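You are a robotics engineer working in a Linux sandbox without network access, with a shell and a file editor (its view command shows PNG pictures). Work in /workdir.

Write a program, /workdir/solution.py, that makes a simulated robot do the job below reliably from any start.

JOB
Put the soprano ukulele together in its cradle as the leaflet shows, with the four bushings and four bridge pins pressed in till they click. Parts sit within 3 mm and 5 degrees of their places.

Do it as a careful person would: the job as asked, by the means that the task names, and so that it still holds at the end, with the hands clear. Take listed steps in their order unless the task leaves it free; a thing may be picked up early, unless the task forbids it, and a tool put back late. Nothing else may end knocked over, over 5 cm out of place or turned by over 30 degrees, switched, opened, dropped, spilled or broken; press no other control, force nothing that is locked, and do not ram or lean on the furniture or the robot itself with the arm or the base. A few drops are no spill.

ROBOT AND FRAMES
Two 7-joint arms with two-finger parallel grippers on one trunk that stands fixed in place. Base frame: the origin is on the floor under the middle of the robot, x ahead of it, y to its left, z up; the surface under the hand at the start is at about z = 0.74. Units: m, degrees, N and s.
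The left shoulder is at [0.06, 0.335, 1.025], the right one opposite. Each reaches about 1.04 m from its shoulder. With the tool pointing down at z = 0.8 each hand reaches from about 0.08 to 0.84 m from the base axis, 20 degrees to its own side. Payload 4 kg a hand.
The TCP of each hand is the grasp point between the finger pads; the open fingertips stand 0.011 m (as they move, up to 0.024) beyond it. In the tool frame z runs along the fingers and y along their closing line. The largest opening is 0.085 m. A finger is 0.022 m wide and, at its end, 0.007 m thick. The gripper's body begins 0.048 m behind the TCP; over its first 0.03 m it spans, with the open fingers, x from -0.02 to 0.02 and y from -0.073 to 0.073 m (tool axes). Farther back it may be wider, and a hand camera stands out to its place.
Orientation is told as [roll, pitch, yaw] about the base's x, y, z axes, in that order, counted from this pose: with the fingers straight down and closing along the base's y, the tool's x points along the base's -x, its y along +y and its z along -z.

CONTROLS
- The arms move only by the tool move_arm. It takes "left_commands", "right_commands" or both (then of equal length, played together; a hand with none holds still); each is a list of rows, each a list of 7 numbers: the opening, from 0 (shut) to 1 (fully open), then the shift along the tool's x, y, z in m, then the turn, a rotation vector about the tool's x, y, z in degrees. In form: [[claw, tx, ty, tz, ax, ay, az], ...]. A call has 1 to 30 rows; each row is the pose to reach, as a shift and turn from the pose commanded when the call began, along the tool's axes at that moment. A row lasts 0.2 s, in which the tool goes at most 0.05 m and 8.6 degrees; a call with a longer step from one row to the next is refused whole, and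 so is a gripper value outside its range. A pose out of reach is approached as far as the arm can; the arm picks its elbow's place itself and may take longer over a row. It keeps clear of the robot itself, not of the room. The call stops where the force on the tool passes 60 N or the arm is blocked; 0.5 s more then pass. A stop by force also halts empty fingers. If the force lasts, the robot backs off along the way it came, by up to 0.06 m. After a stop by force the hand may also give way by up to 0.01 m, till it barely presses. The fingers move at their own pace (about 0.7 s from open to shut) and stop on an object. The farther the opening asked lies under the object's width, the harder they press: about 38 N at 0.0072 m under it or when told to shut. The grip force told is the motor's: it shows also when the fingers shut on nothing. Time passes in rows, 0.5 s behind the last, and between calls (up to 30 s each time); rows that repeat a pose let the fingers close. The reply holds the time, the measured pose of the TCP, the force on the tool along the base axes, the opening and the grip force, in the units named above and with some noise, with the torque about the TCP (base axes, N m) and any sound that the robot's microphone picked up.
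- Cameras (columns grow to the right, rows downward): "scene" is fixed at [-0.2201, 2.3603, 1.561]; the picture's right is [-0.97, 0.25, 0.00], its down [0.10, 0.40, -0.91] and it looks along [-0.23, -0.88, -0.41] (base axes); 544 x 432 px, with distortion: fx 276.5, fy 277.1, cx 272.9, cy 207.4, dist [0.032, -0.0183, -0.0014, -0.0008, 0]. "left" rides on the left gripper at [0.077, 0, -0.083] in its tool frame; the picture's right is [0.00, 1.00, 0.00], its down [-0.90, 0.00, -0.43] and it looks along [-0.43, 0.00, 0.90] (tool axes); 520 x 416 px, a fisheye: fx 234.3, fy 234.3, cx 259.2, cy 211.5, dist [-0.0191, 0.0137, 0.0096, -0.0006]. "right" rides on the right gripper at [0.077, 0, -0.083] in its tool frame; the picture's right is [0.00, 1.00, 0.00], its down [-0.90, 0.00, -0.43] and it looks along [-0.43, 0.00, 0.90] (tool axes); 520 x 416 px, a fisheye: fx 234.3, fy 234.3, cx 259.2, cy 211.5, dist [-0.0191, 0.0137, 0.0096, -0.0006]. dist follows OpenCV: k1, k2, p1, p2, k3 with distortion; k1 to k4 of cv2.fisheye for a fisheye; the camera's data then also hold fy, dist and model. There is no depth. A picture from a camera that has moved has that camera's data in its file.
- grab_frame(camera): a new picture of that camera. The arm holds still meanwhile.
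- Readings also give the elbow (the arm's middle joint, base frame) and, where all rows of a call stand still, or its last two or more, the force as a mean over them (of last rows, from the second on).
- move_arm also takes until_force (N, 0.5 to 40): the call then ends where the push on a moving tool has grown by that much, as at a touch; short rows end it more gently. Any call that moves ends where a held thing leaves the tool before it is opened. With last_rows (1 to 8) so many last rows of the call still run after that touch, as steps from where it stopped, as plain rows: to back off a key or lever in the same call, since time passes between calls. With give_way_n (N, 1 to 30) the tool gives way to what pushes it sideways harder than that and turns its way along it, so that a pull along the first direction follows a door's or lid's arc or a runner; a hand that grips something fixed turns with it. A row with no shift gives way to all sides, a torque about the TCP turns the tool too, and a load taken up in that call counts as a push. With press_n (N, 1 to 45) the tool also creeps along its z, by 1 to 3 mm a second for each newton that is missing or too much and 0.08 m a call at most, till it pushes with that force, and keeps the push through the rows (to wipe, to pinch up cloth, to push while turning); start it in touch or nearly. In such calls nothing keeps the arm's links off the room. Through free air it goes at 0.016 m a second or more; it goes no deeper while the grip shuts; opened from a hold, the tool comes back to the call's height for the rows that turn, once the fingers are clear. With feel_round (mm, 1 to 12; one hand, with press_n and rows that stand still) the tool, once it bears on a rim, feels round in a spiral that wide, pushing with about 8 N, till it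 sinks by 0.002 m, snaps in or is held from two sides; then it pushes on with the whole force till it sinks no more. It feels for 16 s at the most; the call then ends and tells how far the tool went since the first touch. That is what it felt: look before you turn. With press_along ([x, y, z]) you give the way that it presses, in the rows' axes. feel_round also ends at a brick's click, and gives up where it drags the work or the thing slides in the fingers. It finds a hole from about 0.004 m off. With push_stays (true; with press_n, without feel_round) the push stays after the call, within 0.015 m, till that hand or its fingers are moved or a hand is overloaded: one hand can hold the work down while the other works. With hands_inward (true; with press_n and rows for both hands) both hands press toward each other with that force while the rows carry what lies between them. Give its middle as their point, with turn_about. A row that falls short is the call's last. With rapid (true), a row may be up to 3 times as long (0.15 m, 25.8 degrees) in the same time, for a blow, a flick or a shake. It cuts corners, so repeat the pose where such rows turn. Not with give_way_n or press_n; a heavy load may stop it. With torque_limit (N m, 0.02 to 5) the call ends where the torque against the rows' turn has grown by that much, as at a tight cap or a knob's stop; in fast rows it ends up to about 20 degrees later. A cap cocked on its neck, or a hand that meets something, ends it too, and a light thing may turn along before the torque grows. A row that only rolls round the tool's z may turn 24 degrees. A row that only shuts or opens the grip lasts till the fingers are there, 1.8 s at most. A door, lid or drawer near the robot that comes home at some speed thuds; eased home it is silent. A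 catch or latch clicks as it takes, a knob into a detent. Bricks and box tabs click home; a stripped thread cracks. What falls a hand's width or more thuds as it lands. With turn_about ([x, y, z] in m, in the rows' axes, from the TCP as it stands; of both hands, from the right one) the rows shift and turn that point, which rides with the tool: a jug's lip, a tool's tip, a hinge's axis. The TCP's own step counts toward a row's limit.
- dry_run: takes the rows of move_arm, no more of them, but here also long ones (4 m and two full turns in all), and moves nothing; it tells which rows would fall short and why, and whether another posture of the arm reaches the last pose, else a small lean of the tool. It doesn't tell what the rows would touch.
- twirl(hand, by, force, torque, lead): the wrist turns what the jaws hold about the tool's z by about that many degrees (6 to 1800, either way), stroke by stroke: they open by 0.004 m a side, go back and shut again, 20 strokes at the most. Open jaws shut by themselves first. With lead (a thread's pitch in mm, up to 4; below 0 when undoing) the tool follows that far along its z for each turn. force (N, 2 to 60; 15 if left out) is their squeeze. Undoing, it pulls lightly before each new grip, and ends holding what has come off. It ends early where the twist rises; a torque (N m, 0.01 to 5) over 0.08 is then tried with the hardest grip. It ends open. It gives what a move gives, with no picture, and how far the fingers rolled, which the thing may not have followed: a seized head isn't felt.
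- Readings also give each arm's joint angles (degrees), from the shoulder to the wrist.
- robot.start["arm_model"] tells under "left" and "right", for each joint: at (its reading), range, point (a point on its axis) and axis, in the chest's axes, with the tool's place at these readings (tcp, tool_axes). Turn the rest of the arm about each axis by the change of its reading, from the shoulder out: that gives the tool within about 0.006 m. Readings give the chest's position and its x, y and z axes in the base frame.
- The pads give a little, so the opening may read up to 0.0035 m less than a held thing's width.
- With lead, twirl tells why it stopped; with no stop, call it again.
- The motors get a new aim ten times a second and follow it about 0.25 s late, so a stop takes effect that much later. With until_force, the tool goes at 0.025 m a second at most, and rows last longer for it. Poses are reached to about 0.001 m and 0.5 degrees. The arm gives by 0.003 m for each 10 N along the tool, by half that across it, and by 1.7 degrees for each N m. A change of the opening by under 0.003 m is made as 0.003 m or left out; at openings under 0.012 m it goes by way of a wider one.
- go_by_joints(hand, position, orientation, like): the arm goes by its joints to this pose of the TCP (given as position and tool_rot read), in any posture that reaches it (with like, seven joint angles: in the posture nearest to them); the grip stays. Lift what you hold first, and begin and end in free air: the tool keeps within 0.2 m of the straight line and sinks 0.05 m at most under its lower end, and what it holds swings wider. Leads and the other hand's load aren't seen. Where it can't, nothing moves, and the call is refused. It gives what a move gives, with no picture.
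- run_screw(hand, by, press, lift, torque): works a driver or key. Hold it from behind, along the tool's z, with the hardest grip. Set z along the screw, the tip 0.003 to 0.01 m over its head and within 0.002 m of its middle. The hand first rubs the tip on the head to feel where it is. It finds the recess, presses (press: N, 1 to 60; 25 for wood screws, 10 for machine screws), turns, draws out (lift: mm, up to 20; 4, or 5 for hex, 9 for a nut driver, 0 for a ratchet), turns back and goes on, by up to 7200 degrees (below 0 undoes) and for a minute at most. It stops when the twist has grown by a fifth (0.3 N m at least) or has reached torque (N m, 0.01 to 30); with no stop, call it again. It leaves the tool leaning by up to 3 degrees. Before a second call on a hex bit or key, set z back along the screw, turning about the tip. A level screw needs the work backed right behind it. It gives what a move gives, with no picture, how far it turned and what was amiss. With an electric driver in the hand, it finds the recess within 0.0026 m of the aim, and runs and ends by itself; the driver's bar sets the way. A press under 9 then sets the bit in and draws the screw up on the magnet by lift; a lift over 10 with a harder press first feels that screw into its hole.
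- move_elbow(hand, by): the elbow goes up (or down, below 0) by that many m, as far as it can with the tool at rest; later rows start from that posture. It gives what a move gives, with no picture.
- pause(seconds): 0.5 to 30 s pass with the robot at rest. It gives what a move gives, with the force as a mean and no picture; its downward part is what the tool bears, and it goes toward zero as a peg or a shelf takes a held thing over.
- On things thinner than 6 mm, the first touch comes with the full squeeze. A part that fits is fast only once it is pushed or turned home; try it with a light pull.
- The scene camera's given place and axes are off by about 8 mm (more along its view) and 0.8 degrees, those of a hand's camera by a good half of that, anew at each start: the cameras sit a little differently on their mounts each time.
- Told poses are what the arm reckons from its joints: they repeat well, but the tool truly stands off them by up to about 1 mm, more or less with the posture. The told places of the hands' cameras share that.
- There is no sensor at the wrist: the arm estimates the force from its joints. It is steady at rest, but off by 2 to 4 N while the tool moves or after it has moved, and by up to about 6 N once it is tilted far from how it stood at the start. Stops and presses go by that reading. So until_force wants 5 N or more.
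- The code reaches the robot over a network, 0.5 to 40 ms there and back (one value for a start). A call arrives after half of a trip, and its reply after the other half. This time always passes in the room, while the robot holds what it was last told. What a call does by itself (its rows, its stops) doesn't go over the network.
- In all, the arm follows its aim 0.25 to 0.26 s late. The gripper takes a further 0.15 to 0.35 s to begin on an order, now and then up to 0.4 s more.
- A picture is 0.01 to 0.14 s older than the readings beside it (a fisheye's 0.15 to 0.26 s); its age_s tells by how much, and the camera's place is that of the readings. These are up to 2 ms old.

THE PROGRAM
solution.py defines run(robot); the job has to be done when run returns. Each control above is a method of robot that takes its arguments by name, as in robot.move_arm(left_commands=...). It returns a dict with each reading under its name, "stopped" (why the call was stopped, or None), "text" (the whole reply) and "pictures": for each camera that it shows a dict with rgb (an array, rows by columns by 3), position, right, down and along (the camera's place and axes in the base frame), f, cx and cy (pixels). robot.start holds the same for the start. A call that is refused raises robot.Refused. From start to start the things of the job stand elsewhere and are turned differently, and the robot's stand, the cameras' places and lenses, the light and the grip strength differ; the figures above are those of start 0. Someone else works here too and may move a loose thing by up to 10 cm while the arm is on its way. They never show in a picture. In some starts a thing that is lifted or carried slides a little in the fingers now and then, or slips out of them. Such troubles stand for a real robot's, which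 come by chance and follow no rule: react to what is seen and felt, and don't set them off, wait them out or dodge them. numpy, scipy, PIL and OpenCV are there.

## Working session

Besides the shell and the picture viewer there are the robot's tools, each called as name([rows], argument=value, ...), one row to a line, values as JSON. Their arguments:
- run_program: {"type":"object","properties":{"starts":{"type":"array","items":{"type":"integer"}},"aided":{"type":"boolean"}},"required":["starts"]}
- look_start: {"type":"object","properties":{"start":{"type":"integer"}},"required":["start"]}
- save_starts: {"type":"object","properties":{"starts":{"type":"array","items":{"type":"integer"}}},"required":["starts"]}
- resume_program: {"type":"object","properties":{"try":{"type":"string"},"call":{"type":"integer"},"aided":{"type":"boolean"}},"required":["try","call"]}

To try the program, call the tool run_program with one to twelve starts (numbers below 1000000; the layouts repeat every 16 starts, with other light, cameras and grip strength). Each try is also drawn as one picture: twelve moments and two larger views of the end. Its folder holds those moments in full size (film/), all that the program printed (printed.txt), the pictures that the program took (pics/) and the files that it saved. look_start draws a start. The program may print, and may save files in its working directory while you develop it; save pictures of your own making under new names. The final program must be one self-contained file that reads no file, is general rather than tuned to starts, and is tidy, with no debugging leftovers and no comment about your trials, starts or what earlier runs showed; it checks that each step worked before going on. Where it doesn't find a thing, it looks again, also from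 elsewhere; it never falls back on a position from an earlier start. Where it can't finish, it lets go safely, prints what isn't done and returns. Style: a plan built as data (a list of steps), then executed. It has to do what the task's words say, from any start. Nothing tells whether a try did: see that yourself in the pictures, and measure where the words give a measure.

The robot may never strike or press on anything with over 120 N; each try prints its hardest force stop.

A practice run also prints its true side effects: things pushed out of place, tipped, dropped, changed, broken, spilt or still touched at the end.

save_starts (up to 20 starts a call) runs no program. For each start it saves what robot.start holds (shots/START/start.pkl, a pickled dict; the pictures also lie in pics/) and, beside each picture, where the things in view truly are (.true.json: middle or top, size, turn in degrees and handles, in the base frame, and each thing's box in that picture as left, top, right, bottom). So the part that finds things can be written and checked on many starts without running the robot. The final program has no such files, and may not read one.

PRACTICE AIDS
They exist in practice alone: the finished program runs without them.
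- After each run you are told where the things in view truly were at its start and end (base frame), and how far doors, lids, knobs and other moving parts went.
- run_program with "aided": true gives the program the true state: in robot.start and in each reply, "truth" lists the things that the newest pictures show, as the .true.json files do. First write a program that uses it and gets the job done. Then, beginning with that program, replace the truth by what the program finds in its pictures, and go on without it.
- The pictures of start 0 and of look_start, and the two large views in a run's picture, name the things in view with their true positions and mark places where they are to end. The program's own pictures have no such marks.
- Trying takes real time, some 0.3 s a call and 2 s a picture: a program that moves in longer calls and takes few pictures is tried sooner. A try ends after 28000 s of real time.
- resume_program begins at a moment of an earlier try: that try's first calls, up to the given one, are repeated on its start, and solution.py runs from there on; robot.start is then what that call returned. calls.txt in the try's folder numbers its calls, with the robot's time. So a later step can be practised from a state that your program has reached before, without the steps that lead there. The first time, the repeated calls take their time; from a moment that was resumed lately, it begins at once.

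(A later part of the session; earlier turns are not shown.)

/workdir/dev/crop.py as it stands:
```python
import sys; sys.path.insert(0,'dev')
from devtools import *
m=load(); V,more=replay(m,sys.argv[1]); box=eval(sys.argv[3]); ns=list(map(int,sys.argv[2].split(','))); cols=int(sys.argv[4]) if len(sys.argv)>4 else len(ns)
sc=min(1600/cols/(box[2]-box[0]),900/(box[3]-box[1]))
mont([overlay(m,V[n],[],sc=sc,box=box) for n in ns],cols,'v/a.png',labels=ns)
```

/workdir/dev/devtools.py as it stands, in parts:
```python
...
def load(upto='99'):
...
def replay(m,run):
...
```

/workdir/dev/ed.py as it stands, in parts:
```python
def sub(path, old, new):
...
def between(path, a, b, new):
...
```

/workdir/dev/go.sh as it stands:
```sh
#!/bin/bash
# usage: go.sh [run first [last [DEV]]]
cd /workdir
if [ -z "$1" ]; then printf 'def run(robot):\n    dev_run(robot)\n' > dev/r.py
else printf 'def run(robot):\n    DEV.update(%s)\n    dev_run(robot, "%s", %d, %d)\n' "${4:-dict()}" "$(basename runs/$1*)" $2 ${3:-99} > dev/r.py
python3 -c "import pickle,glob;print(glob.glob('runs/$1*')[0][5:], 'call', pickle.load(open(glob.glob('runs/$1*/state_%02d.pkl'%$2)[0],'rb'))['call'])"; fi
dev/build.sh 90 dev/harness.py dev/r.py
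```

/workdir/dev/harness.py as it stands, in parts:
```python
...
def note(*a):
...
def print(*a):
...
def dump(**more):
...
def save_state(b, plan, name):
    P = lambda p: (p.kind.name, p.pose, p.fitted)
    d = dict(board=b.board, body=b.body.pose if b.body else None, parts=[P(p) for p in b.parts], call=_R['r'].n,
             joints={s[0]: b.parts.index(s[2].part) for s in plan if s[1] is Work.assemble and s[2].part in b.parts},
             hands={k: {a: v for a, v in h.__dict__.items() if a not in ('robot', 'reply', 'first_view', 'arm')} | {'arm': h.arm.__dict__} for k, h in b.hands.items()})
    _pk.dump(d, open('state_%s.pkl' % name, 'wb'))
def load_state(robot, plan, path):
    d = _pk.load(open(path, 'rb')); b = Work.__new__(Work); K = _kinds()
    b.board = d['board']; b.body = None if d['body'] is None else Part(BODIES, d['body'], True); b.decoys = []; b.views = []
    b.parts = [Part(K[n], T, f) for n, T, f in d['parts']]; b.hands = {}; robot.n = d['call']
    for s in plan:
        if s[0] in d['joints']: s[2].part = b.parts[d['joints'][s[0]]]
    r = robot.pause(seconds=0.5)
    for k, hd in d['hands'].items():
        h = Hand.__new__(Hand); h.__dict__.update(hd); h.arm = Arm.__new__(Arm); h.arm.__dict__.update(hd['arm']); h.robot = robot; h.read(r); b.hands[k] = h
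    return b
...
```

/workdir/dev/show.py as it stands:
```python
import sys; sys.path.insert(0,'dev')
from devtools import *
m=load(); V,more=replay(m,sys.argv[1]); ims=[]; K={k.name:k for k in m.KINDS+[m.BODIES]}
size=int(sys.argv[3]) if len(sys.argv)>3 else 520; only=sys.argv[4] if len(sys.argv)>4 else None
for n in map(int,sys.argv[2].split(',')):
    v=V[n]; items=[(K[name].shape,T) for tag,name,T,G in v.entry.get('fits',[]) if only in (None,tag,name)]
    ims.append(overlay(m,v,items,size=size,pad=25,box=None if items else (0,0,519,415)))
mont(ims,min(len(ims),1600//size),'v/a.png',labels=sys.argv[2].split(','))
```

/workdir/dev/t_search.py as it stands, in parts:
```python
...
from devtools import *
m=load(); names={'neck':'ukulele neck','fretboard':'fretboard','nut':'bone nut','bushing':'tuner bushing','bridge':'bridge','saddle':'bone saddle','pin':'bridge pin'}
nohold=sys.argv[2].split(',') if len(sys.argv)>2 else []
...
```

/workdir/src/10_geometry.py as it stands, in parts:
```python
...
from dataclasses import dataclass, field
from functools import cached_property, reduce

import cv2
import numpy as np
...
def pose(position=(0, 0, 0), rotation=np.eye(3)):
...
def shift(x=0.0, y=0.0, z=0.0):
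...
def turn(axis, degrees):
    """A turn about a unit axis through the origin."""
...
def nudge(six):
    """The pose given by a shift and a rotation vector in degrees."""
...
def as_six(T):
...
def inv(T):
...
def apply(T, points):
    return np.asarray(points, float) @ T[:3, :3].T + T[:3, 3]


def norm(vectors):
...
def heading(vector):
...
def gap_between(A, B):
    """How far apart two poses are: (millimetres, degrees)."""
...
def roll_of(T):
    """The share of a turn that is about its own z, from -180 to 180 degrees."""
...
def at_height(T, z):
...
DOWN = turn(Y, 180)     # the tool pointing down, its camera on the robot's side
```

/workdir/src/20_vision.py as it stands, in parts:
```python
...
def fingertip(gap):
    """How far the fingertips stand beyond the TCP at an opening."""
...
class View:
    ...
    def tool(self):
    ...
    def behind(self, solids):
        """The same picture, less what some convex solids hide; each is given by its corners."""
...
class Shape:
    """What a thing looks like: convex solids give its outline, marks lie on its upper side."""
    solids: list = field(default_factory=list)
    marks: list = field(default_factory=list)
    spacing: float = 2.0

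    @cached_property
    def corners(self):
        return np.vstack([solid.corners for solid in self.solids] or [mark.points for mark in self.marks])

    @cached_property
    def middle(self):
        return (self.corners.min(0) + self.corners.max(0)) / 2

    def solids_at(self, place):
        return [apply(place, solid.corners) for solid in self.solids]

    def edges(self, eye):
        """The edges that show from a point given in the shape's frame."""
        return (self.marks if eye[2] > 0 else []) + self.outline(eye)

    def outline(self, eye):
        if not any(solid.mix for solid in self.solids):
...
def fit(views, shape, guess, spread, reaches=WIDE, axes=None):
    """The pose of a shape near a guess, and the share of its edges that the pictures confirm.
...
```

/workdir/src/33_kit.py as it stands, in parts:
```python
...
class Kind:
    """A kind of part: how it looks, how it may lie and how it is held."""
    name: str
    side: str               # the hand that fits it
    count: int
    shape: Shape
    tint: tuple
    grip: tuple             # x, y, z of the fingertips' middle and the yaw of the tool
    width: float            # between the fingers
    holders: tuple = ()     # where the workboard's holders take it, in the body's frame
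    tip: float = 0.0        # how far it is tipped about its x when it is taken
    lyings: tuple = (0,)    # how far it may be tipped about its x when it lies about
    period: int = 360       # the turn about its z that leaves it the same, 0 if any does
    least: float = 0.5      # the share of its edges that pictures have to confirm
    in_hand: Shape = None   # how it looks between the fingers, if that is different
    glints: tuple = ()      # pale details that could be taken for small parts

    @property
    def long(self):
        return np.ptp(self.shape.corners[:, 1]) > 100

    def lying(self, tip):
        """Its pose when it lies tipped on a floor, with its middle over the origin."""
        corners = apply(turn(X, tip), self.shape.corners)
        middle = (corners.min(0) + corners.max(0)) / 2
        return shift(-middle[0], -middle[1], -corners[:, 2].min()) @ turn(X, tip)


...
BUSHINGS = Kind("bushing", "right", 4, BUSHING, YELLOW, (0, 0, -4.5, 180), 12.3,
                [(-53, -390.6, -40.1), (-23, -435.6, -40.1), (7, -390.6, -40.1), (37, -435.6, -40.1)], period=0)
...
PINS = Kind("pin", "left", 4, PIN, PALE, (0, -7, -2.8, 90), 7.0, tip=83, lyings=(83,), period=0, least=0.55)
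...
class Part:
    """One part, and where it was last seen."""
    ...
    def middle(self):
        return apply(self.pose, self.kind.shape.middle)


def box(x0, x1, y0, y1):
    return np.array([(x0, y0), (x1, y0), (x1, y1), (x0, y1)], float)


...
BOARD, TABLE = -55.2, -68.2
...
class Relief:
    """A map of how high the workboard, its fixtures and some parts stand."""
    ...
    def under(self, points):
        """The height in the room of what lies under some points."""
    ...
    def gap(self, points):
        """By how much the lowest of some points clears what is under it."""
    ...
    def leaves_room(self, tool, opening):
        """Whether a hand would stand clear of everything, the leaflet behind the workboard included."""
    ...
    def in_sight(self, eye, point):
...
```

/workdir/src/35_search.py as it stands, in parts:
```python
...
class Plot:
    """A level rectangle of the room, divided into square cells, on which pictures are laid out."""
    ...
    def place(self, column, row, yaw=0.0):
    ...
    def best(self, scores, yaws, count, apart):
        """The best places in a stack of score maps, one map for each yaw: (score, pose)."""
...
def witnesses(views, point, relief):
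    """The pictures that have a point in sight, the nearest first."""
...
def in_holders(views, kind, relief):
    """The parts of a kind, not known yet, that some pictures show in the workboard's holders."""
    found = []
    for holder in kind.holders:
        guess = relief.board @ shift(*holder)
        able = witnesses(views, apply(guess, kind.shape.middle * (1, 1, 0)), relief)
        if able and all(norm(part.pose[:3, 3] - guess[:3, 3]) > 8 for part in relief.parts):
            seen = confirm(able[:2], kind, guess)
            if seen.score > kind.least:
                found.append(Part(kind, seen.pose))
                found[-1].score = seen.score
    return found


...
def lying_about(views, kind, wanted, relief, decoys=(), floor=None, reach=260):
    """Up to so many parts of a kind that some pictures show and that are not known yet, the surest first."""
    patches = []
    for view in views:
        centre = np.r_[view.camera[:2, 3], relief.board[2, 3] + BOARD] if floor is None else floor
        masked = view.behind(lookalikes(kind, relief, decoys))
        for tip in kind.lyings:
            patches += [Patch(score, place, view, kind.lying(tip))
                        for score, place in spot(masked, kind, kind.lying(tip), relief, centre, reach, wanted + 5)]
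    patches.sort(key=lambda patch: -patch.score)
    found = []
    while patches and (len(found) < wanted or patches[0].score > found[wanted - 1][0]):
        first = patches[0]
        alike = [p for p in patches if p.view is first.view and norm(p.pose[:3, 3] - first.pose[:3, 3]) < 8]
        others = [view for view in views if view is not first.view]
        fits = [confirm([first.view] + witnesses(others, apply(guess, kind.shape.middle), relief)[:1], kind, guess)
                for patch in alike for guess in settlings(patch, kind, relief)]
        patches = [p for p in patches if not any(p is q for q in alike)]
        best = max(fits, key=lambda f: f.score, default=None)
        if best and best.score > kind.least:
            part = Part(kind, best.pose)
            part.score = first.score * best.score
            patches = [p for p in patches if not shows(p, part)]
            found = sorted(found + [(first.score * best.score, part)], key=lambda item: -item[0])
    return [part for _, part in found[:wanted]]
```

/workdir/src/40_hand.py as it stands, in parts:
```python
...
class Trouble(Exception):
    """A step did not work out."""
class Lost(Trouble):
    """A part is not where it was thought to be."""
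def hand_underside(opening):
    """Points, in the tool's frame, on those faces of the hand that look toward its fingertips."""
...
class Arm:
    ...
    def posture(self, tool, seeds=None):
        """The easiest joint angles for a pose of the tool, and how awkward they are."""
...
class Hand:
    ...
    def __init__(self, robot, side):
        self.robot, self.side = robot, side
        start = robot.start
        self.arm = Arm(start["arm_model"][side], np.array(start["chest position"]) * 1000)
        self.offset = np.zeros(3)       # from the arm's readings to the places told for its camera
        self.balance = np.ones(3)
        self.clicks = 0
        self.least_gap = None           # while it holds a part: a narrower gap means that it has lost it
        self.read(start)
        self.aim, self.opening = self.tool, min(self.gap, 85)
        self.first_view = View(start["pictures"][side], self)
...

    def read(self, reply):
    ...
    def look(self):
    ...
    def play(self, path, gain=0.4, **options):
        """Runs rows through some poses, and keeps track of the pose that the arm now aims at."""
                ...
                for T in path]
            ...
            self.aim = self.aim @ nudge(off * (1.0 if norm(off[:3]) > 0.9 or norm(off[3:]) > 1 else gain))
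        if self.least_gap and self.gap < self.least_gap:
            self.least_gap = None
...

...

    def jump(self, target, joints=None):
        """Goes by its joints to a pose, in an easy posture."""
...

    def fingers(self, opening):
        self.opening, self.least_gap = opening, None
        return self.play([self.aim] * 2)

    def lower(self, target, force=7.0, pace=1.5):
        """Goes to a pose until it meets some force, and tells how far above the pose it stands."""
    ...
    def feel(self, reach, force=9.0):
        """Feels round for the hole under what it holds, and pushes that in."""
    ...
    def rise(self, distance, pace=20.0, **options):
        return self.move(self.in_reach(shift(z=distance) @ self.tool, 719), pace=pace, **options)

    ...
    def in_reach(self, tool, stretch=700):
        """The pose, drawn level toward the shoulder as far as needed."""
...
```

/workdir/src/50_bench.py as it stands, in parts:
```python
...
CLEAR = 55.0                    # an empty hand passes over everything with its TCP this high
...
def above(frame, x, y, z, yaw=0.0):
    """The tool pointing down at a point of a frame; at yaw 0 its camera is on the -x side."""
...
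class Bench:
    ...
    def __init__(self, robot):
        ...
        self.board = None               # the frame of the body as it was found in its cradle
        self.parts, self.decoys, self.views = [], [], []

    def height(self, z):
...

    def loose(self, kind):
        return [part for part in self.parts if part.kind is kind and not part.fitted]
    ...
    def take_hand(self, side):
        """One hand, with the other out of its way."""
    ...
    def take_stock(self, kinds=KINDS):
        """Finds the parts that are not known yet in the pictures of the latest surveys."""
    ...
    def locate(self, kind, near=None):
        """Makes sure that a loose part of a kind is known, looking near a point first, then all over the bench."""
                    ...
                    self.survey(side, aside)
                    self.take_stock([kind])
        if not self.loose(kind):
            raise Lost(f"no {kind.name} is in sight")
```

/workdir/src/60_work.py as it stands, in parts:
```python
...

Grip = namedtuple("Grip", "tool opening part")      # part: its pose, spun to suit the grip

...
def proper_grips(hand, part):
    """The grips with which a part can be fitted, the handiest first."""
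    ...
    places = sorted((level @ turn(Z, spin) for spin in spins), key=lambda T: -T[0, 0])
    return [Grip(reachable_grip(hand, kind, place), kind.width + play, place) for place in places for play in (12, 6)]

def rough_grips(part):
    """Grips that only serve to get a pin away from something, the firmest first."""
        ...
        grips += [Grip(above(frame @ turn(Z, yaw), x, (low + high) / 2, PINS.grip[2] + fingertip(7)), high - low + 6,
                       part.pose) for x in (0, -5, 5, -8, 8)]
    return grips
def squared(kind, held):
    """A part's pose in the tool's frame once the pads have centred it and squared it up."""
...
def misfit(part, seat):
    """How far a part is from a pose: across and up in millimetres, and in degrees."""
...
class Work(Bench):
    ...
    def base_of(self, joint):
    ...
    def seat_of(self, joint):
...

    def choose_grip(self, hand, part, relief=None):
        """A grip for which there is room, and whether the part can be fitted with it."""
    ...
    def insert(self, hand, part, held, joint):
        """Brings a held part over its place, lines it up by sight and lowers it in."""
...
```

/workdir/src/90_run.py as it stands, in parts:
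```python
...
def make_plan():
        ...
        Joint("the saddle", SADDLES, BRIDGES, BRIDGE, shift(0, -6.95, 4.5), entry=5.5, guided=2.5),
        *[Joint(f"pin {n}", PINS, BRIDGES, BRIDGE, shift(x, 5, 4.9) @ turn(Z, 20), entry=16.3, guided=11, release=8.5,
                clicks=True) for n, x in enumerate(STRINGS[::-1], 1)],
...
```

```bash
cd /workdir && cut -c1-230 runs/023_start14/notes.txt | head -70
```

```text
 343  446.6 ==== step 15 fit the saddle real 0
 346  449.5 examine saddle [ 0.49 -0.24 -0.06  0.   -0.01 -0.09] [1.] #0
 349  451.8 examine saddle [ 0.03  0.02  0.27  0.    0.04 -0.12] [1.   0.85] #1
 352  456.0 grip 2.70 -0.15
 357  460.9 hold saddle [ 1.15  0.   -0.04  0.   -0.21  0.  ] [0.49] #2
 360  463.8 hold saddle [ 0.09  0.    0.11  0.    0.24 -0.  ] [0.81] #3
 360  463.8 base bridge [-0.19 -0.17 -0.22 -0.    0.02 -0.2 ] [0.75 0.69] #3
 362  467.2 lowered 0.84 [-0.3  0.7  9. ] [ 0.18  0.25 -0.84 -0.09 -0.08  0.08]
 371  475.7 base bridge [ 0.   -0.14  0.13 -0.01  0.01 -0.27] [0.71 0.59] #5
 371  475.7 inspect saddle [-0.16 -0.19 -0.07  0.06  1.19  0.07] [0.81 1.  ] #5
 371  475.7 misfit 0.32 -0.07 1.19
 371  475.7 ==== step 16 fit pin 1 real 13
 374  481.7 examine pin [-0.2  -0.23  0.5  -0.02 -2.54 -0.31] [0.74] #6
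 377  484.2 examine pin [-0.05 -1.42 -0.37  0.01  1.51  0.18] [0.68 0.53] #7
 380  488.5 floor -0.35 [-0.8  2.4  7.5]
 382  490.7 grip 7.30 0
 388  499.7 hold pin [-1.44 -0.07 -0.18 -0.   -0.36  0.37] [0.27] #8
 391  502.6 hold pin [ 1.48 -0.49  0.15 -0.07 -0.67  1.26] [0.43] #9
 391  502.6 base bridge [-1.94  2.07 -0.51  0.01  0.01  0.36] [0.73 0.41] #9
 393  505.8 lowered 15.88 [-0.9  0.6  1.5] [15.75  0.47 -2.05  0.05  0.31 -0.05]
 394  513.2    > the left tool went since the first touch: [0.0009, -0.0027, -0.0122] stopped in row 2 (left hand): it sank and bears again, or is held from two sides; the commanded pose is now the measured one
 394  513.2 felt 3.58 [ 0.7 -1.8  1.4] [3.81 0.31 2.14 0.07 0.99 0.37]
 404  524.8 base bridge [-0.61 -0.84  0.2   0.03  0.03  0.92] [0.83 0.72] #11
 404  524.8 inspect pin [-0.05 -0.43  6.61 -1.67  1.16  0.04] [0.42 0.69] #11
 404  524.8 misfit 0.73 6.62 2.03
 407  530.0 touch 4.27 [0.3 0.5 3.4]
 408  535.7    > heard: snap
 408  535.7 pushed -0.73 [0.1 1.2 4.3] 1
 410  537.5 ==== step 17 fit pin 2 real 44
 414  547.8 examine pin [ 0.19 -0.1  -0.22 -0.02  0.65  0.08] [0.88] #12
 417  550.5 examine pin [ 0.05 -1.17 -0.28  0.02 -0.78 -0.09] [0.83 0.57] #13
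 420  555.0 floor -0.72 [-1.8  2.2  9.7]
 422  557.2 grip 7.30 0
 429  572.2 hold pin [-1.12 -0.16 -0.13 -0.01  0.17  0.64] [0.38] #14
 432  575.3 hold pin [-1.11 -0.13 -0.17 -0.02 -0.74  0.27] [0.57] #15
 432  575.3 base bridge [-0.61  0.73 -1.11  0.01  0.02  0.14] [0.7  0.64] #15
 434  578.6 lowered 14.22 [-0.6 -0.5  1.1] [14.08 -0.31 -2.15 -0.1   0.14  0.06]
 435  583.8    > the left tool went since the first touch: [-0.0004, -0.0015, -0.0118] stopped in row 2 (left hand): it sank and bears again, or is held from two sides; the commanded pose is now the measured one
 435  583.8 felt 2.32 [-1.1 -0.6  1.9] [2.34 0.86 0.05 0.23 1.78 0.6 ]
 445  595.4 base bridge [-1.02 -0.12 -0.12 -0.   -0.   -0.02] [0.07 0.07] #17
 445  595.4 Traceback (most recent call last):
  File "solution.py", line 1559, in dev_run
    action(work, *arguments)
    ~~~~~~^^^^^^^^^^^^^^^^^^
  File "solution.py", line 1444, in assemble
    self.drive_home(hand, joint)
    ~~~~~~~~~~~~~~~^^^^^^^^^^^^^
  File "solution.py", line 1409, in drive_home
    across, up, angle = self.inspect(hand, joint)
                        ~~~~~~~~~~~~^^^^^^^^^^^^^
  File "solution.py", line 1398, in inspect
    self.measure_base(joint, [view.behind(kind.shape.solids_at(part.pose)) for view in views])
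    ~~~~~~~~~~~~~~~~~^^^^^^^^^^^^^^^^^^^^^^^^^^^^^^^^^^^^^^^^^^^^^^^^^^^^^^^^^^^^^^^^^^^^^^^^^
  File "solution.py", line 1330, in measure_base
    raise Trouble(f"the {joint.base.name} is not where it was")
<run_path>.Trouble: the bridge is not where it was
```

```bash
cd /workdir && export OMP_NUM_THREADS=1 && python3 dev/crop.py 023 8,9,10,11,14,15,16,17 "(110,60,410,360)" 4; sed -n 425,446p runs/023_start14/calls.txt
```

```text
425 566.5 s move_arm
426 567.4 s move_arm
427 568.7 s move_arm
428 572.2 s move_arm
429 572.2 s grab_frame
430 573.4 s move_arm
431 575.3 s move_arm
432 575.3 s grab_frame
433 576.7 s move_arm
434 578.6 s move_arm
435 583.8 s move_arm
436 584.9 s move_arm
437 586.0 s move_arm
438 587.1 s move_arm
439 590.6 s move_arm
440 591.8 s move_arm
441 593.1 s move_arm
442 593.2 s grab_frame
443 594.1 s move_arm
444 595.4 s move_arm
445 595.4 s grab_frame
```

View /workdir/v/a.png

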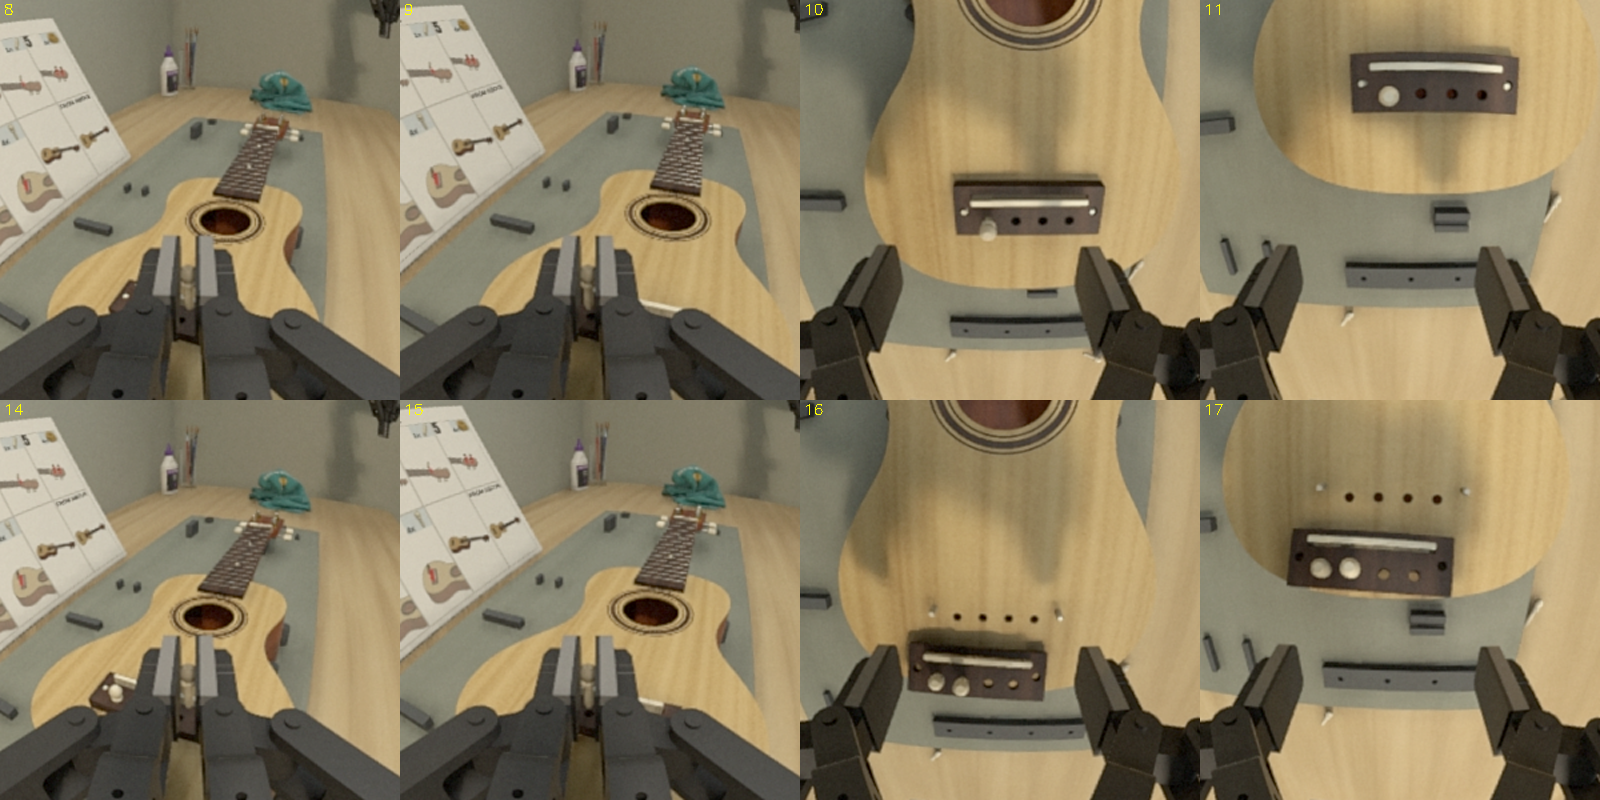

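```bash
cd /workdir && export OMP_NUM_THREADS=1 && cat > dev/t.py <<'E'
import sys; sys.path.insert(0,'dev')
from devtools import *
m=load(); V,more=replay(m,'023')
for n in (5,6,7,8,9,10,11,12,13,14,15):
    v=V[n]; print(n, 'tool', v.tool[:3,3])
    for t in v.entry['truth']:
        if t['name'] in ('bridge',) or (t['name']=='bridge pin' and m.norm(np.array(t['centre'])*1000-v.tool[:3,3])<70):
            print('   ',{k:t[k] for k in t if k not in ('box',)}, m.apply(m.inv(v.tool),np.array(t['centre'])*1000))
    for tag,name,T,G in v.entry.get('fits',[]):
        K={k.name:k for k in m.KINDS+[m.BODIES]}[name]
        print('   fit',tag,name,m.apply(T,K.shape.middle), m.apply(m.inv(v.tool)@T,K.shape.middle), T[:3,2])
E
python3 dev/t.py; python3 dev/show.py 023 7,8,9,14,15 320
```

```text
5 tool [572.58 209.8  866.01]
    {'name': 'bridge', 'centre': [0.633, 0.216, 0.812], 'size': [0.026, 0.072, 0.008], 'yaw': -90.0, 'tilt': 0, 'foot_top_z': [0.808, 0.816]} [59.58 -6.92 54.86]
   fit base bridge [634.05 216.2  813.42] [60.64 -7.11 53.46] [-0.02  0.01  1.  ]
   fit inspect saddle [633.66 209.08 816.88] [60.35  0.03 50.03] [0. 0. 1.]
6 tool [638.26 493.37 803.78]
    {'name': 'bridge', 'centre': [0.633, 0.216, 0.812], 'size': [0.026, 0.072, 0.008], 'yaw': -90.0, 'tilt': 0, 'foot_top_z': [0.808, 0.816]} [271.55 -56.83  -7.95]
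   fit examine pin [628.21 449.34 744.74] [45.11 -0.   59.07] [-0.27 -0.96  0.12]
7 tool [623.34 434.4  782.92]
    {'name': 'bridge', 'centre': [0.633, 0.216, 0.812], 'size': [0.026, 0.072, 0.008], 'yaw': -90.0, 'tilt': 0, 'foot_top_z': [0.808, 0.816]} [207.81 -67.55 -29.82]
    {'name': 'bridge pin', 'centre': [0.627, 0.448, 0.743], 'size': [0.007, 0.007, 0.025], 'yaw': 142.0, 'tilt': 83, 'foot_top_z': [0.737, 0.749]} [-13.94   0.1   39.97]
   fit examine pin [627.99 449.6  743.29] [-15.75  -0.43  39.68] [-0.24 -0.96  0.12]
8 tool [610.78 248.71 871.67]
    {'name': 'bridge', 'centre': [0.633, 0.216, 0.812], 'size': [0.026, 0.072, 0.008], 'yaw': -90.0, 'tilt': 0, 'foot_top_z': [0.808, 0.816]} [-55.38  -9.05  44.45]
    {'name': 'bridge pin', 'centre': [0.617, 0.231, 0.855], 'size': [0.007, 0.007, 0.025], 'yaw': 129.0, 'tilt': 1, 'foot_top_z': [0.842, 0.867]} [-14.56   0.34  20.45]
   fit hold pin [617.81 230.41 852.07] [-17.4   -0.18  21.58] [-0.02 -0.    1.  ]
9 tool [646.41 240.24 853.95]
    {'name': 'bridge', 'centre': [0.633, 0.216, 0.812], 'size': [0.026, 0.072, 0.008], 'yaw': -90.0, 'tilt': 0, 'foot_top_z': [0.808, 0.816]} [-39.43  21.41  22.67]
    {'name': 'bridge pin', 'centre': [0.652, 0.222, 0.837], 'size': [0.007, 0.007, 0.025], 'yaw': 129.0, 'tilt': 1, 'foot_top_z': [0.824, 0.849]} [-14.8    1.13  20.76]
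   fit hold pin [654.22 221.64 837.26] [-14.45  -0.85  21.82] [-0.04 -0.01  1.  ]
   fit base bridge [631.57 217.37 812.86] [-38.76  22.29  20.81] [-0.02  0.01  1.  ]
10 tool [649.57 223.1  866.95]
    {'name': 'bridge', 'centre': [0.63, 0.216, 0.812], 'size': [0.026, 0.072, 0.008], 'yaw': -89.0, 'tilt': 0, 'foot_top_z': [0.808, 0.816]} [ 6.55 20.45 54.7 ]
    {'name': 'bridge pin', 'centre': [0.65, 0.221, 0.817], 'size': [0.007, 0.007, 0.025], 'yaw': 128.0, 'tilt': 0, 'foot_top_z': [0.805, 0.83]} [ 1.64  0.36 49.97]
11 tool [650.58 282.64 867.38]
    {'name': 'bridge', 'centre': [0.63, 0.216, 0.812], 'size': [0.026, 0.072, 0.008], 'yaw': -89.0, 'tilt': 0, 'foot_top_z': [0.808, 0.816]} [66.39 21.17 55.46]
   fit base bridge [631.35 216.07 813.07] [66.32 19.8  54.41] [-0.02  0.01  1.  ]
   fit inspect pin [650.7  220.65 820.15] [61.7   0.37 47.61] [-0.01  0.04  1.  ]
12 tool [581.15 407.19 802.53]
    {'name': 'bridge', 'centre': [0.631, 0.216, 0.812], 'size': [0.026, 0.072, 0.008], 'yaw': -89.0, 'tilt': 0, 'foot_top_z': [0.808, 0.816]} [-139.82 -139.63   -9.1 ]
   fit examine pin [542.71 429.22 744.86] [44.52 -0.53 57.5 ] [-0.86  0.49  0.12]
13 tool [529.16 437.06 783.9 ]
    {'name': 'bridge', 'centre': [0.631, 0.216, 0.812], 'size': [0.026, 0.072, 0.008], 'yaw': -89.0, 'tilt': 0, 'foot_top_z': [0.808, 0.816]} [-197.66 -141.97  -28.34]
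    {'name': 'bridge pin', 'centre': [0.541, 0.429, 0.743], 'size': [0.007, 0.007, 0.025], 'yaw': -96.0, 'tilt': 83, 'foot_top_z': [0.737, 0.749]} [-14.4   -1.06  40.86]
   fit examine pin [542.74 429.01 743.67] [-15.9   -0.19  40.18] [-0.86  0.5   0.12]
14 tool [594.48 248.37 870.74]
    {'name': 'bridge', 'centre': [0.631, 0.216, 0.812], 'size': [0.026, 0.072, 0.008], 'yaw': -89.0, 'tilt': 0, 'foot_top_z': [0.808, 0.816]} [-53.87 -22.18  49.37]
    {'name': 'bridge pin', 'centre': [0.601, 0.23, 0.855], 'size': [0.007, 0.007, 0.025], 'yaw': 100.0, 'tilt': 0, 'foot_top_z': [0.842, 0.867]} [-13.49   0.53  21.1 ]
   fit hold pin [601.94 230.05 851.7 ] [-16.75  -0.33  21.75] [-0.02  0.    1.  ]
15 tool [629.39 240.44 853.04]
    {'name': 'bridge', 'centre': [0.631, 0.216, 0.812], 'size': [0.026, 0.072, 0.008], 'yaw': -89.0, 'tilt': 0, 'foot_top_z': [0.808, 0.816]} [-38.16   7.98  27.66]
    {'name': 'bridge pin', 'centre': [0.636, 0.223, 0.837], 'size': [0.007, 0.007, 0.025], 'yaw': 100.0, 'tilt': 1, 'foot_top_z': [0.824, 0.849]} [-13.95   0.35  20.27]
   fit hold pin [636.89 222.38 834.15] [-16.69  -0.21  21.46] [-0.02 -0.01  1.  ]
   fit base bridge [630.55 216.52 811.94] [-38.28   8.22  27.02] [-0.02  0.01  1.  ]
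```

View /workdir/v/a.png

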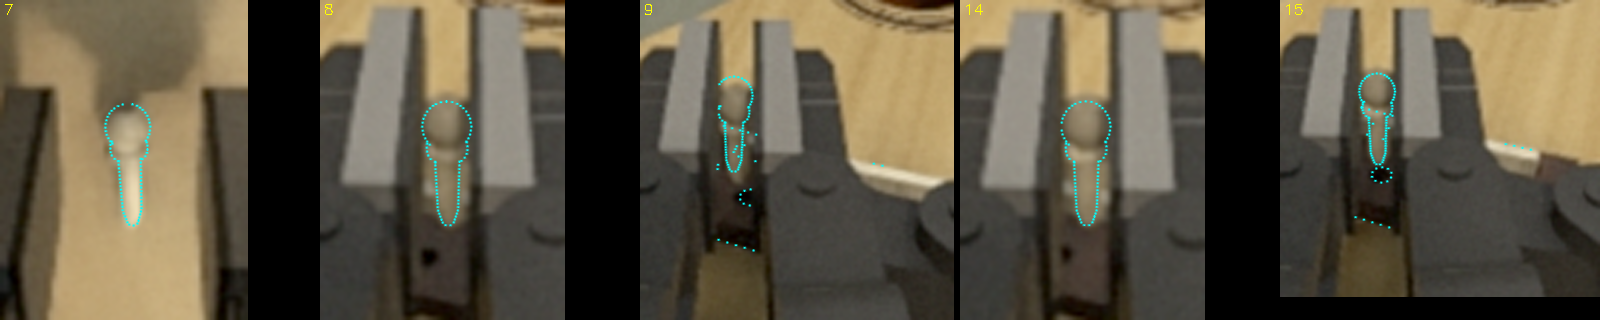

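```bash
cd /workdir && cp -r src src_bak1 && python3 - <<'E'
import sys; sys.path.insert(0,'dev')
from ed import *
H='src/40_hand.py'
sub(H,"""        self.least_gap = None           # while it holds a part: a narrower gap means that it has lost it
""","""        self.load = self.held = None    # the part that it holds, and that part's pose in the tool's frame
        self.least_gap = 0.0            # a narrower gap means that it has lost the part
""")
between(H,"        if self.least_gap and self.gap < self.least_gap:","    def jump(",'''        if self.load and (self.gap < self.least_gap or "left the tool" in str(reply["stopped"])):
            self.load = None
            raise Lost("it slipped out of the fingers")
        return reply

    def follow(self, path, **options):
        """Goes through some poses, until it is stopped or falls short."""
        for first in range(0, len(path), 30):
            rows = path[first:first + 30]
            reply = self.play(rows, **options)
            distance, angle = gap_between(self.tool, rows[-1])
            if reply["stopped"] or distance > 12 or angle > 1.5:
                break

    def way_to(self, target, pace=35.0, swing=7.0):
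        """Poses along the straight way to a pose, so many millimetres and degrees apart.

        It rolls the way round that the last joint allows.
        """
        way = inv(self.aim) @ target
        roll = roll_of(way)
        tilt = as_six(way @ turn(Z, -roll))
        if abs(roll) > 90 or abs(roll) > 10 and abs(self.joints[6] + self.arm.hand_sense * roll) > 110:
            wanted = self.arm.hand_sense * (self.arm.posture(target)[0][6] - self.joints[6])
            roll += 360.0 * round((wanted - roll) / 360)
        count = int(np.ceil(max(norm(tilt[:3]) / pace, np.hypot(norm(tilt[3:]), roll) / swing, 1e-3)))
        return [self.aim @ nudge(tilt * k / count) @ turn(Z, roll * k / count) for k in range(1, count + 1)]

    def move(self, target, opening=None, pace=35.0, settle=1, **options):
        """Goes straight to a pose, and stays there for some rows to settle."""
        if opening is not None:
            self.opening = opening
        self.follow(self.way_to(target, pace) + [target] * settle, **options)

    def travel(self, target, height, opening=None):
        """Goes up to a height, over to a pose and down to it."""
        if self.tool[2, 3] < height - 3:
            self.move(self.in_reach(at_height(self.aim, height), 719), settle=0)
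        over = self.in_reach(at_height(target, max(height, target[2, 3])), 719)
        if max(gap_between(self.aim, over)) > 3:
            self.move(over, opening, settle=0)
        if gap_between(self.tool, over)[1] > 3 and not self.reply["stopped"]:
            note("JUMP", self.joints, gap_between(self.tool, over))
            self.rise(70)
            self.jump(self.in_reach(shift(z=70) @ over))
        self.move(target, opening, pace=20, settle=3)
        if gap_between(self.tool, target)[0] > 5 or gap_between(self.tool, target)[1] > 3:
            raise Trouble(f"the {self.side} hand did not get where it was sent")

''')
sub(H,"""        self.opening, self.least_gap = opening, None
        return self.play([self.aim] * 2)
""","""        self.opening, self.load = opening, None
        self.play([self.aim] * 2)
""")
sub(H,"        return self.move(self.in_reach(shift(z=distance) @ self.tool, 719), pace=pace, **options)","        self.move(self.in_reach(shift(z=distance) @ self.tool, 719), pace=pace, **options)")

V='src/20_vision.py'
sub(V,"""    def solids_at(self, place):""",'''    @cached_property
    def bulk(self):
        """A grid of points that fills the boxes round its solids."""
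        grids = [np.meshgrid(*(np.linspace(low, high, int((high - low) / 6) + 2)
                               for low, high in zip(solid.corners.min(0), solid.corners.max(0))))
                 for solid in self.solids]
        return np.vstack([np.stack(grid, -1).reshape(-1, 3) for grid in grids])

    def solids_at(self, place):''')

S='src/35_search.py'
sub(S,"                found[-1].score = seen.score\n","")
sub(S,"""        if best and best.score > kind.least:
            part = Part(kind, best.pose)
            part.score = first.score * best.score
""","""        part = best and Part(kind, best.pose)
        if part and best.score > kind.least and not any(part.overlaps(other) for other in relief.parts):
""")
K='src/33_kit.py'
sub(K,"""        return apply(self.pose, self.kind.shape.middle)
""",'''        return apply(self.pose, self.kind.shape.middle)

    def overlaps(self, other):
        """Whether both would be one and the same part."""
        return other.kind is self.kind and norm(other.middle - self.middle) < 0.8 * self.kind.width
''')
B='src/50_bench.py'
sub(B,"        self.parts, self.decoys, self.views = [], [], []\n","""        self.parts, self.views = [], []
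        self.doubts = []                # parts that did not show where they were thought to be
""")
sub(B,"    def loose(self, kind):",'''    @property
    def decoys(self):
        """What has been taken for a part more than once, and was none."""
        return [a for a, b in combinations(self.doubts, 2) if a.overlaps(b)]

    def loose(self, kind):''')
sub(B,"""                    self.take_stock([kind])
        if not self.loose(kind):
            raise Lost(f"no {kind.name} is in sight")""","""                    self.take_stock([kind])
            if self.loose(kind):
                return
            self.doubts = []
        raise Trouble(f"no {kind.name} is in sight")""")
sub('src/10_geometry.py',"from functools import cached_property, reduce\n","from functools import cached_property, reduce\nfrom itertools import combinations\n")

W='src/60_work.py'
sub(W,'''Grip = namedtuple("Grip", "tool opening part")      # part: its pose, spun to suit the grip''',
'''# part: its pose, spun to suit the grip; proper: whether it can be fitted with that grip
Grip = namedtuple("Grip", "tool opening part proper")''')
sub(W,"kind.width + play, place) for place in places for play in (12, 6)]","kind.width + play, place, True)\n            for place in places for play in (12, 6)]")
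sub(W,"                       part.pose) for x in (0, -5, 5, -8, 8)]","                       part.pose, False) for x in (0, -5, 5, -8, 8)]")
between(W,"    def choose_grip(",None,'''    def choose_grip(self, hand, part):
        """The handiest grip for which there is room; if it can be helped, one that keeps the part in sight."""
        relief = self.relief(without=part)
        grips = [grip for grip in proper_grips(hand, part) + (rough_grips(part) if part.kind is PINS else [])
                 if relief.leaves_room(grip.tool, grip.opening)]
        if not grips:
            raise Trouble(f"there is no room for the fingers beside the {part.kind.name}")
        return min(grips, key=lambda grip: (not grip.proper, not relief.in_sight((grip.tool @ hand.mount)[:3, 3],
                                                                                 part.middle)))

    def awkwardness(self, hand, part):
        try:
            return 0 if self.choose_grip(hand, part).proper else 1
        except Trouble:
            return 2

    def examine(self, hand, part):
        """Looks at a loose part from straight above and from just short of taking it."""
        kind, views = part.kind, []
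        for back, up in ((60, 35), (0, 16)):
            grip = self.choose_grip(hand, part)
            spot = hand.in_reach(shift(z=up) @ grip.tool @ shift(x=-back), 719)
            while not self.relief().leaves_room(shift(z=-6) @ spot, grip.opening):
                spot = hand.in_reach(shift(z=4) @ spot, 719)
            hand.travel(spot, self.height(CLEAR) if back else hand.tool[2, 3], grip.opening)
            views += witnesses([hand.look()], part.middle, self.relief(without=part))
            if views:
                seen = fit(views, kind.shape, part.pose, [3, 3, 1.5 if len(views) > 1 else 0.5, 0.3, 0.3, 5])
                note("examine", kind.name, seen, part.pose)
                if seen.scores.min() < 0.8 * kind.least:
                    self.doubts.append(part)
                    raise Lost("it is not where it was seen")
                part.pose = seen.pose

    def feel_floor(self, hand, grip):
        """Lowers the open fingers onto what a pin lies on; returns the grip for that height."""
        if hand.lower(shift(z=-2) @ grip.tool, 6, pace=3) > 4:
            return grip
        hand.lower(shift(z=-2.5) @ hand.tool, 6, pace=1)
        rise = hand.tool[2, 3] - fingertip(hand.gap) + 3.5 - grip.part[2, 3]
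        note("floor", rise, hand.force)
        hand.move(shift(z=rise) @ grip.tool)
        return grip._replace(tool=shift(z=rise) @ grip.tool, part=shift(z=rise) @ grip.part)

    def take(self, hand, part, grip):
        """Grips a part and lifts it off."""
        kind = part.kind
        hand.move(hand.in_reach(shift(z=max(hand.tool[2, 3] - grip.tool[2, 3], 8)) @ grip.tool, 719), grip.opening)
        if kind is PINS:
            grip = self.feel_floor(hand, grip)
        else:
            hand.lower(grip.tool, 8, pace=4)
        if hand.tool[2, 3] > grip.tool[2, 3] + 2:
            raise Lost("something is in the way of the fingers")
        hand.fingers(0)
        note("grip", hand.gap, hand.tool[2, 3] - grip.tool[2, 3])
        if hand.gap < 0.5 * kind.width:
            raise Lost("the fingers closed on nothing")
        part.pose = grip.part
        hand.load, hand.held, hand.least_gap = part, squared(kind, inv(hand.tool) @ part.pose), 0.45 * kind.width
        hand.rise(12, pace=4, until_force=12)
        if hand.reply["stopped"]:
            hand.move(grip.tool)
            hand.fingers(grip.opening)
            raise Lost("it does not come away")

    def glide(self, hand, target):
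        """Carries a part to over a pose of the tool, keeping low over all that is on the way."""
        relief = self.relief(without=hand.load)
        points = np.vstack([hand_underside(hand.gap), apply(hand.held, hand.load.kind.shape.bulk)])
        path = [hand.aim] + hand.way_to(target, pace=25)
        needs = [max(T[2, 3], T[2, 3] + 12 - relief.gap(apply(np.linspace(T, U, 4), points)).min())
                 for T, U in zip(path, path[1:] + path[-1:])]
        rows = np.arange(len(path))
        heights = (needs - 25 * np.maximum(abs(rows - rows[:, None] + 0.5) - 1.5, 0)).max(1)
        path = [hand.in_reach(at_height(T, height), 719) for T, height in zip(path, heights)]
        hand.follow(hand.way_to(path[0]) + path[1:])

    def carry(self, hand, target):
        """Carries a part to a pose of the tool; a long one is turned only once it is there."""
        if hand.load.kind.long and gap_between(hand.tool, target)[1] > 30:
            self.glide(hand, pose(target[:3, 3], hand.tool[:3, :3]))
        self.glide(hand, target)
        hand.travel(target, hand.tool[2, 3])

    def lay_aside(self, hand, keep_clear=()):
        """Lays the held part on the nearest free stretch of the workboard or the table."""
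        part, here = hand.load, hand.tool
        relief = Relief(self.board, [p for p in self.parts if p is not part] + list(keep_clear))
        corners = apply(here @ hand.held, part.kind.shape.corners) - here[:3, 3]
        patch = Plot(np.eye(4), *zip(corners.min(0)[:2] - 30, corners.max(0)[:2] + 30), 3).points
        spots = Plot(self.board, (-230, 130), (-420, 400), 10).points.reshape(-1, 3)
        for spot in spots[np.argsort(norm(spots - here[:3, 3]))]:
            floor = relief.under(patch + spot)
            target = at_height(pose(spot, here[:3, :3]), floor.max() - corners[:, 2].min())
            if np.ptp(floor) < 1 and floor.max() < self.height(BOARD + 1) and relief.leaves_room(shift(z=2) @ target, 85):
                break
        self.carry(hand, shift(z=10) @ target)
        hand.lower(shift(z=-3) @ target, 6, pace=2)
        part.pose = hand.tool @ hand.held
        hand.fingers(hand.gap + 10)
        hand.rise(25)

    def look_at_hold(self, hand, taken):
        """Takes a picture and finds in it how the part sits in the fingers; returns the rest of the picture."""
        view, kind = hand.look(), hand.load.kind
        pads = hand.tool @ shift(z=fingertip(kind.width))
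        spread = [1, 0.3, 0.4, 0.5, 2, 1] if kind.period == 360 else [1, 0, 0.3, 0, 0.5, 0]
        seen = fit([view], kind.in_hand or kind.shape, hand.tool @ taken, spread, (5, 4, 3, 2, 2), pads)
        note("hold", kind.name, seen, hand.tool @ taken, pads)
        hand.held = inv(hand.tool) @ seen.pose if seen.score > 0.6 * kind.least and kind is not PINS else taken
        return view.behind(kind.shape.solids_at(hand.tool @ hand.held))

    def measure_base(self, joint, views):
        base = self.base_of(joint)
        later = [part for part in self.parts if part.fitted and part.pose[2, 3] > base.pose[2, 3] + 2]
        views = [view.behind([s for part in later for s in part.kind.shape.solids_at(part.pose)]) for view in views]
        seen = fit(views, joint.landmarks, base.pose, [1.5, 1.5, 0.7, 0.1, 0.1, 0.5])
        note("base", joint.base.name, seen, base.pose, self.seat_of(joint))
        if seen.score < 0.3:
            raise Trouble(f"the {joint.base.name} is not where it was")
        base.pose = seen.pose

    def insert(self, hand, joint):
        """Brings the held part over its place, lines it up by sight, lowers it in and lets it go."""
        def tool_at(height):
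            return self.seat_of(joint) @ shift(z=height) @ inv(hand.held)

        kind, hover, taken, views = joint.kind, joint.entry + 6, hand.held, []
        asides = [(0, 45, 0)] if kind.long else [(0, 30, -70), (0, -30, -70)] if kind is PINS else [(-60, 0, 0)]
        lookouts = [tool_at(hover + (4 if kind is PINS else 16)) @ shift(*aside) for aside in asides]
        self.carry(hand, self.upright(lookouts[0]) if kind is PINS else lookouts[0])
        for lookout in lookouts:
            if max(gap_between(hand.aim, lookout)) > 3:
                hand.move(lookout, settle=3)
            views.append(self.look_at_hold(hand, taken))
        hand.move(tool_at(hover + 10))
        for _ in range(3):
            hand.move(tool_at(hover), pace=4, settle=3, until_force=8)
            self.measure_base(joint, views + [self.look_at_hold(hand, taken)])
            hand.move(tool_at(joint.entry + 2), pace=4, settle=2)
            high = hand.lower(tool_at(joint.release)) + joint.release
            note("lowered", high, hand.force, as_six(inv(tool_at(0)) @ hand.tool))
            if high > joint.guided:
                hand.feel(2.5)
                high = hand.tool[2, 3] - tool_at(0)[2, 3]
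                note("felt", high, hand.force, as_six(inv(tool_at(0)) @ hand.tool))
            if high < joint.guided:
                if high < joint.release - 2:
                    hand.rise(joint.release - high, pace=3)
                joint.part, hand.load.pose = hand.load, hand.tool @ hand.held
                hand.fingers(kind.width + 9)
                hand.rise(22)
                return
        hand.move(tool_at(hover + 10))
        raise Trouble("it does not go in")

    def upright(self, tool):
        """A pose that is pitched over, pitched back till the tool points down, a little higher."""
        return shift(z=25) @ pose(tool[:3, 3]) @ turn(Z, heading(tool[:3, 1]) - 90) @ DOWN

    def over_seat(self, joint, z):
        """The tool pointing down at a height over the spot at which a part is pressed."""
        frame = self.base_of(joint).pose @ pose(joint.seat[:3, 3])
        return above(frame, 0, joint.push_at, z, joint.kind.grip[3])

    def press(self, hand, joint, force):
        """Presses on a part with the fingertips, which straddle a tuner's post; tells whether it clicked."""
        kind, clicks = joint.kind, hand.clicks
        opening = 7 if kind is BUSHINGS else 0
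        touch = self.over_seat(joint, (3.7 if kind is PINS else 0) + fingertip(opening))
        hand.travel(shift(z=20) @ touch, hand.tool[2, 3], opening)
        high = hand.lower(shift(z=-3) @ touch, 6, pace=2) - 3
        note("touch", high, hand.force)
        for push in (0.7 * force, force) if joint.clicks else (force,):
            high = hand.lower(shift(z=-20) @ touch, push, pace=1) - 20
            note("pushed", high, hand.force, hand.clicks - clicks)
            hand.move(shift(z=max(high, 0) + 3) @ touch)
            if hand.clicks > clicks:
                break
        hand.rise(18)
        return hand.clicks > clicks

    def look_at_place(self, hand, joint):
        """Two pictures of a part's place, from which its base is measured anew."""
        views = []
        for back in (0, 60):
            spot = self.over_seat(joint, 45) @ shift(x=-back)
            hand.travel(spot, spot[2, 3], 70)
            views.append(hand.look())
        self.measure_base(joint, [view.behind(joint.kind.shape.solids_at(joint.part.pose)) for view in views])
        return views

    def inspect(self, joint, views):
        """Finds a part at its place in some pictures; returns its misfit."""
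        kind, seat = joint.kind, self.seat_of(joint)
        seen = fit(views, kind.shape, seat, [1.5, 1.5, 3, 2, 2, 2 if kind.period else 0])
        note("inspect", kind.name, seen, seat)
        if seen.score < 0.6 * kind.least:
            raise Lost("it does not show in its place")
        joint.part.pose = seen.pose
        return misfit(joint.part, seat)

    def drive_home(self, hand, joint):
        """Checks a part that was let go in its place, and presses it home if need be."""
        if joint.kind is PINS:
            hand.move(self.upright(hand.tool))
        for force in (36, 40) if joint.clicks else (14, 25, None):
            across, up, angle = self.inspect(joint, self.look_at_place(hand, joint))
            note("misfit", across, up, angle)
            if not joint.clicks and across < 2 and abs(up) < 1.5 and angle < 3:
                return
            if force is None or across > 3.5 or angle > 15:
                break
            if self.press(hand, joint, force) and joint.clicks:
                return
        raise Trouble("it is not home")

    def fetch(self, hand, part):
        """Takes a part so that it can be fitted, moving it to a free place first if need be."""
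        for _ in range(3):
            self.examine(hand, part)
            grip = self.choose_grip(hand, part)
            self.take(hand, part, grip)
            if grip.proper:
                return
            self.lay_aside(hand)
        raise Trouble("it cannot be got at")

    def let_go(self, hand):
        """Leaves a hand empty, pointing down and clear of the work."""
        if not hand.load:
            hand.fingers(hand.gap + 6)
        hand.rise(25)
        if hand.tool[2, 2] > -0.7:
            hand.move(self.upright(hand.tool))
        if hand.load:
            self.lay_aside(hand)

    def assemble(self, joint):
        """Fits a part, starting anew whenever something goes wrong."""
        kind, hand, near = joint.kind, self.hands[joint.kind.side], None
        for _ in range(6):
            self.locate(kind, near)
            self.take_hand(kind.side)
            part = min(self.loose(kind), key=lambda part: (part is not joint.part, self.awkwardness(hand, part)))
            try:
                self.fetch(hand, part)
                self.insert(hand, joint)
                self.drive_home(hand, joint)
                part.pose, part.fitted = self.seat_of(joint), True
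                return
            except Trouble as trouble:
                print(f"{joint.name}: {trouble}")
                note("TROUBLE", as_six(inv(self.board) @ hand.tool))
                near = None
                if isinstance(trouble, Lost):
                    self.parts.remove(part)
                    near = hand.tool[:3, 3]
                self.let_go(hand)
        raise Trouble(f"{joint.name} could not be fitted")

    def make_way(self, joint):
        """Moves the pins that could not be got at once the part of a joint is in its place."""
        hand, fitted = self.hands[PINS.side], Part(joint.kind, self.seat_of(joint))
        for pin in self.loose(PINS):
            x, y, _ = apply(inv(fitted.pose), pin.middle)
            if abs(x) < 60 and -300 < y < 10:
                self.take_hand(PINS.side)
                self.examine(hand, pin)
                self.take(hand, pin, self.choose_grip(hand, pin))
                self.lay_aside(hand, [fitted])
''')
sub('src/10_geometry.py',"    return np.asarray(points, float) @ T[:3, :3].T + T[:3, 3]","    return np.asarray(points, float) @ T[:3, :3].T + T[:3, 3]")
sub(W,"relief.gap(apply(np.linspace(T, U, 4), points)).min())\n                 for T, U in","min(relief.gap(apply(V, points)) for V in np.linspace(T, U, 4)))\n                 for T, U in")
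sub('src/90_run.py',"turn(Z, 20), entry=16.3","turn(Z, 33), entry=16.3")
sub('dev/harness.py',"b.decoys = []; b.views = []","b.doubts = []; b.views = []")
sub('dev/harness.py',"h.robot = robot; h.read(r)","h.robot = robot; h.load = h.held = None; h.read(r)")
sub('dev/harness.py',"if a not in ('robot', 'reply', 'first_view', 'arm')","if a not in ('robot', 'reply', 'first_view', 'arm', 'load')")
E
grep -n "swing_to\|least_gap\|decoys" src/*.py; dev/go.sh 023 16
```

```text
src/35_search.py:132:def lookalikes(kind, relief, decoys):
src/35_search.py:135:    for part in relief.parts + [decoy for decoy in decoys if decoy.kind is kind]:
src/35_search.py:143:def lying_about(views, kind, wanted, relief, decoys=(), floor=None, reach=260):
src/35_search.py:148:        masked = view.behind(lookalikes(kind, relief, decoys))
src/40_hand.py:78:        self.least_gap = 0.0            # a narrower gap means that it has lost the part
src/40_hand.py:121:        if self.load and (self.gap < self.least_gap or "left the tool" in str(reply["stopped"])):
src/50_bench.py:30:    def decoys(self):
src/50_bench.py:111:                self.parts += lying_about(self.views, kind, self.missing(kind), self.relief(), self.decoys)
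src/50_bench.py:121:            self.parts += lying_about(views, kind, self.missing(kind), self.relief(), self.decoys, floor, 220)
src/60_work.py:149:        hand.load, hand.held, hand.least_gap = part, squared(kind, inv(hand.tool) @ part.pose), 0.45 * kind.width
023_start14 call 371
1621 solution.py
```

```bash
cd /workdir && python3 - <<'E'
import pickle,numpy as np,sys
sys.path.insert(0,'dev')
from devtools import *
m=load(); f='runs/023_start14/state_16.pkl'; d=pickle.load(open(f,'rb'))
d['parts']=[(n,m.pose(T[:3,3],d['body'][:3,:3]) if n in('bridge','saddle') else T,fi) for n,T,fi in d['parts']]
pickle.dump(d,open(f,'wb'))
E
```

```text
(no output)
```

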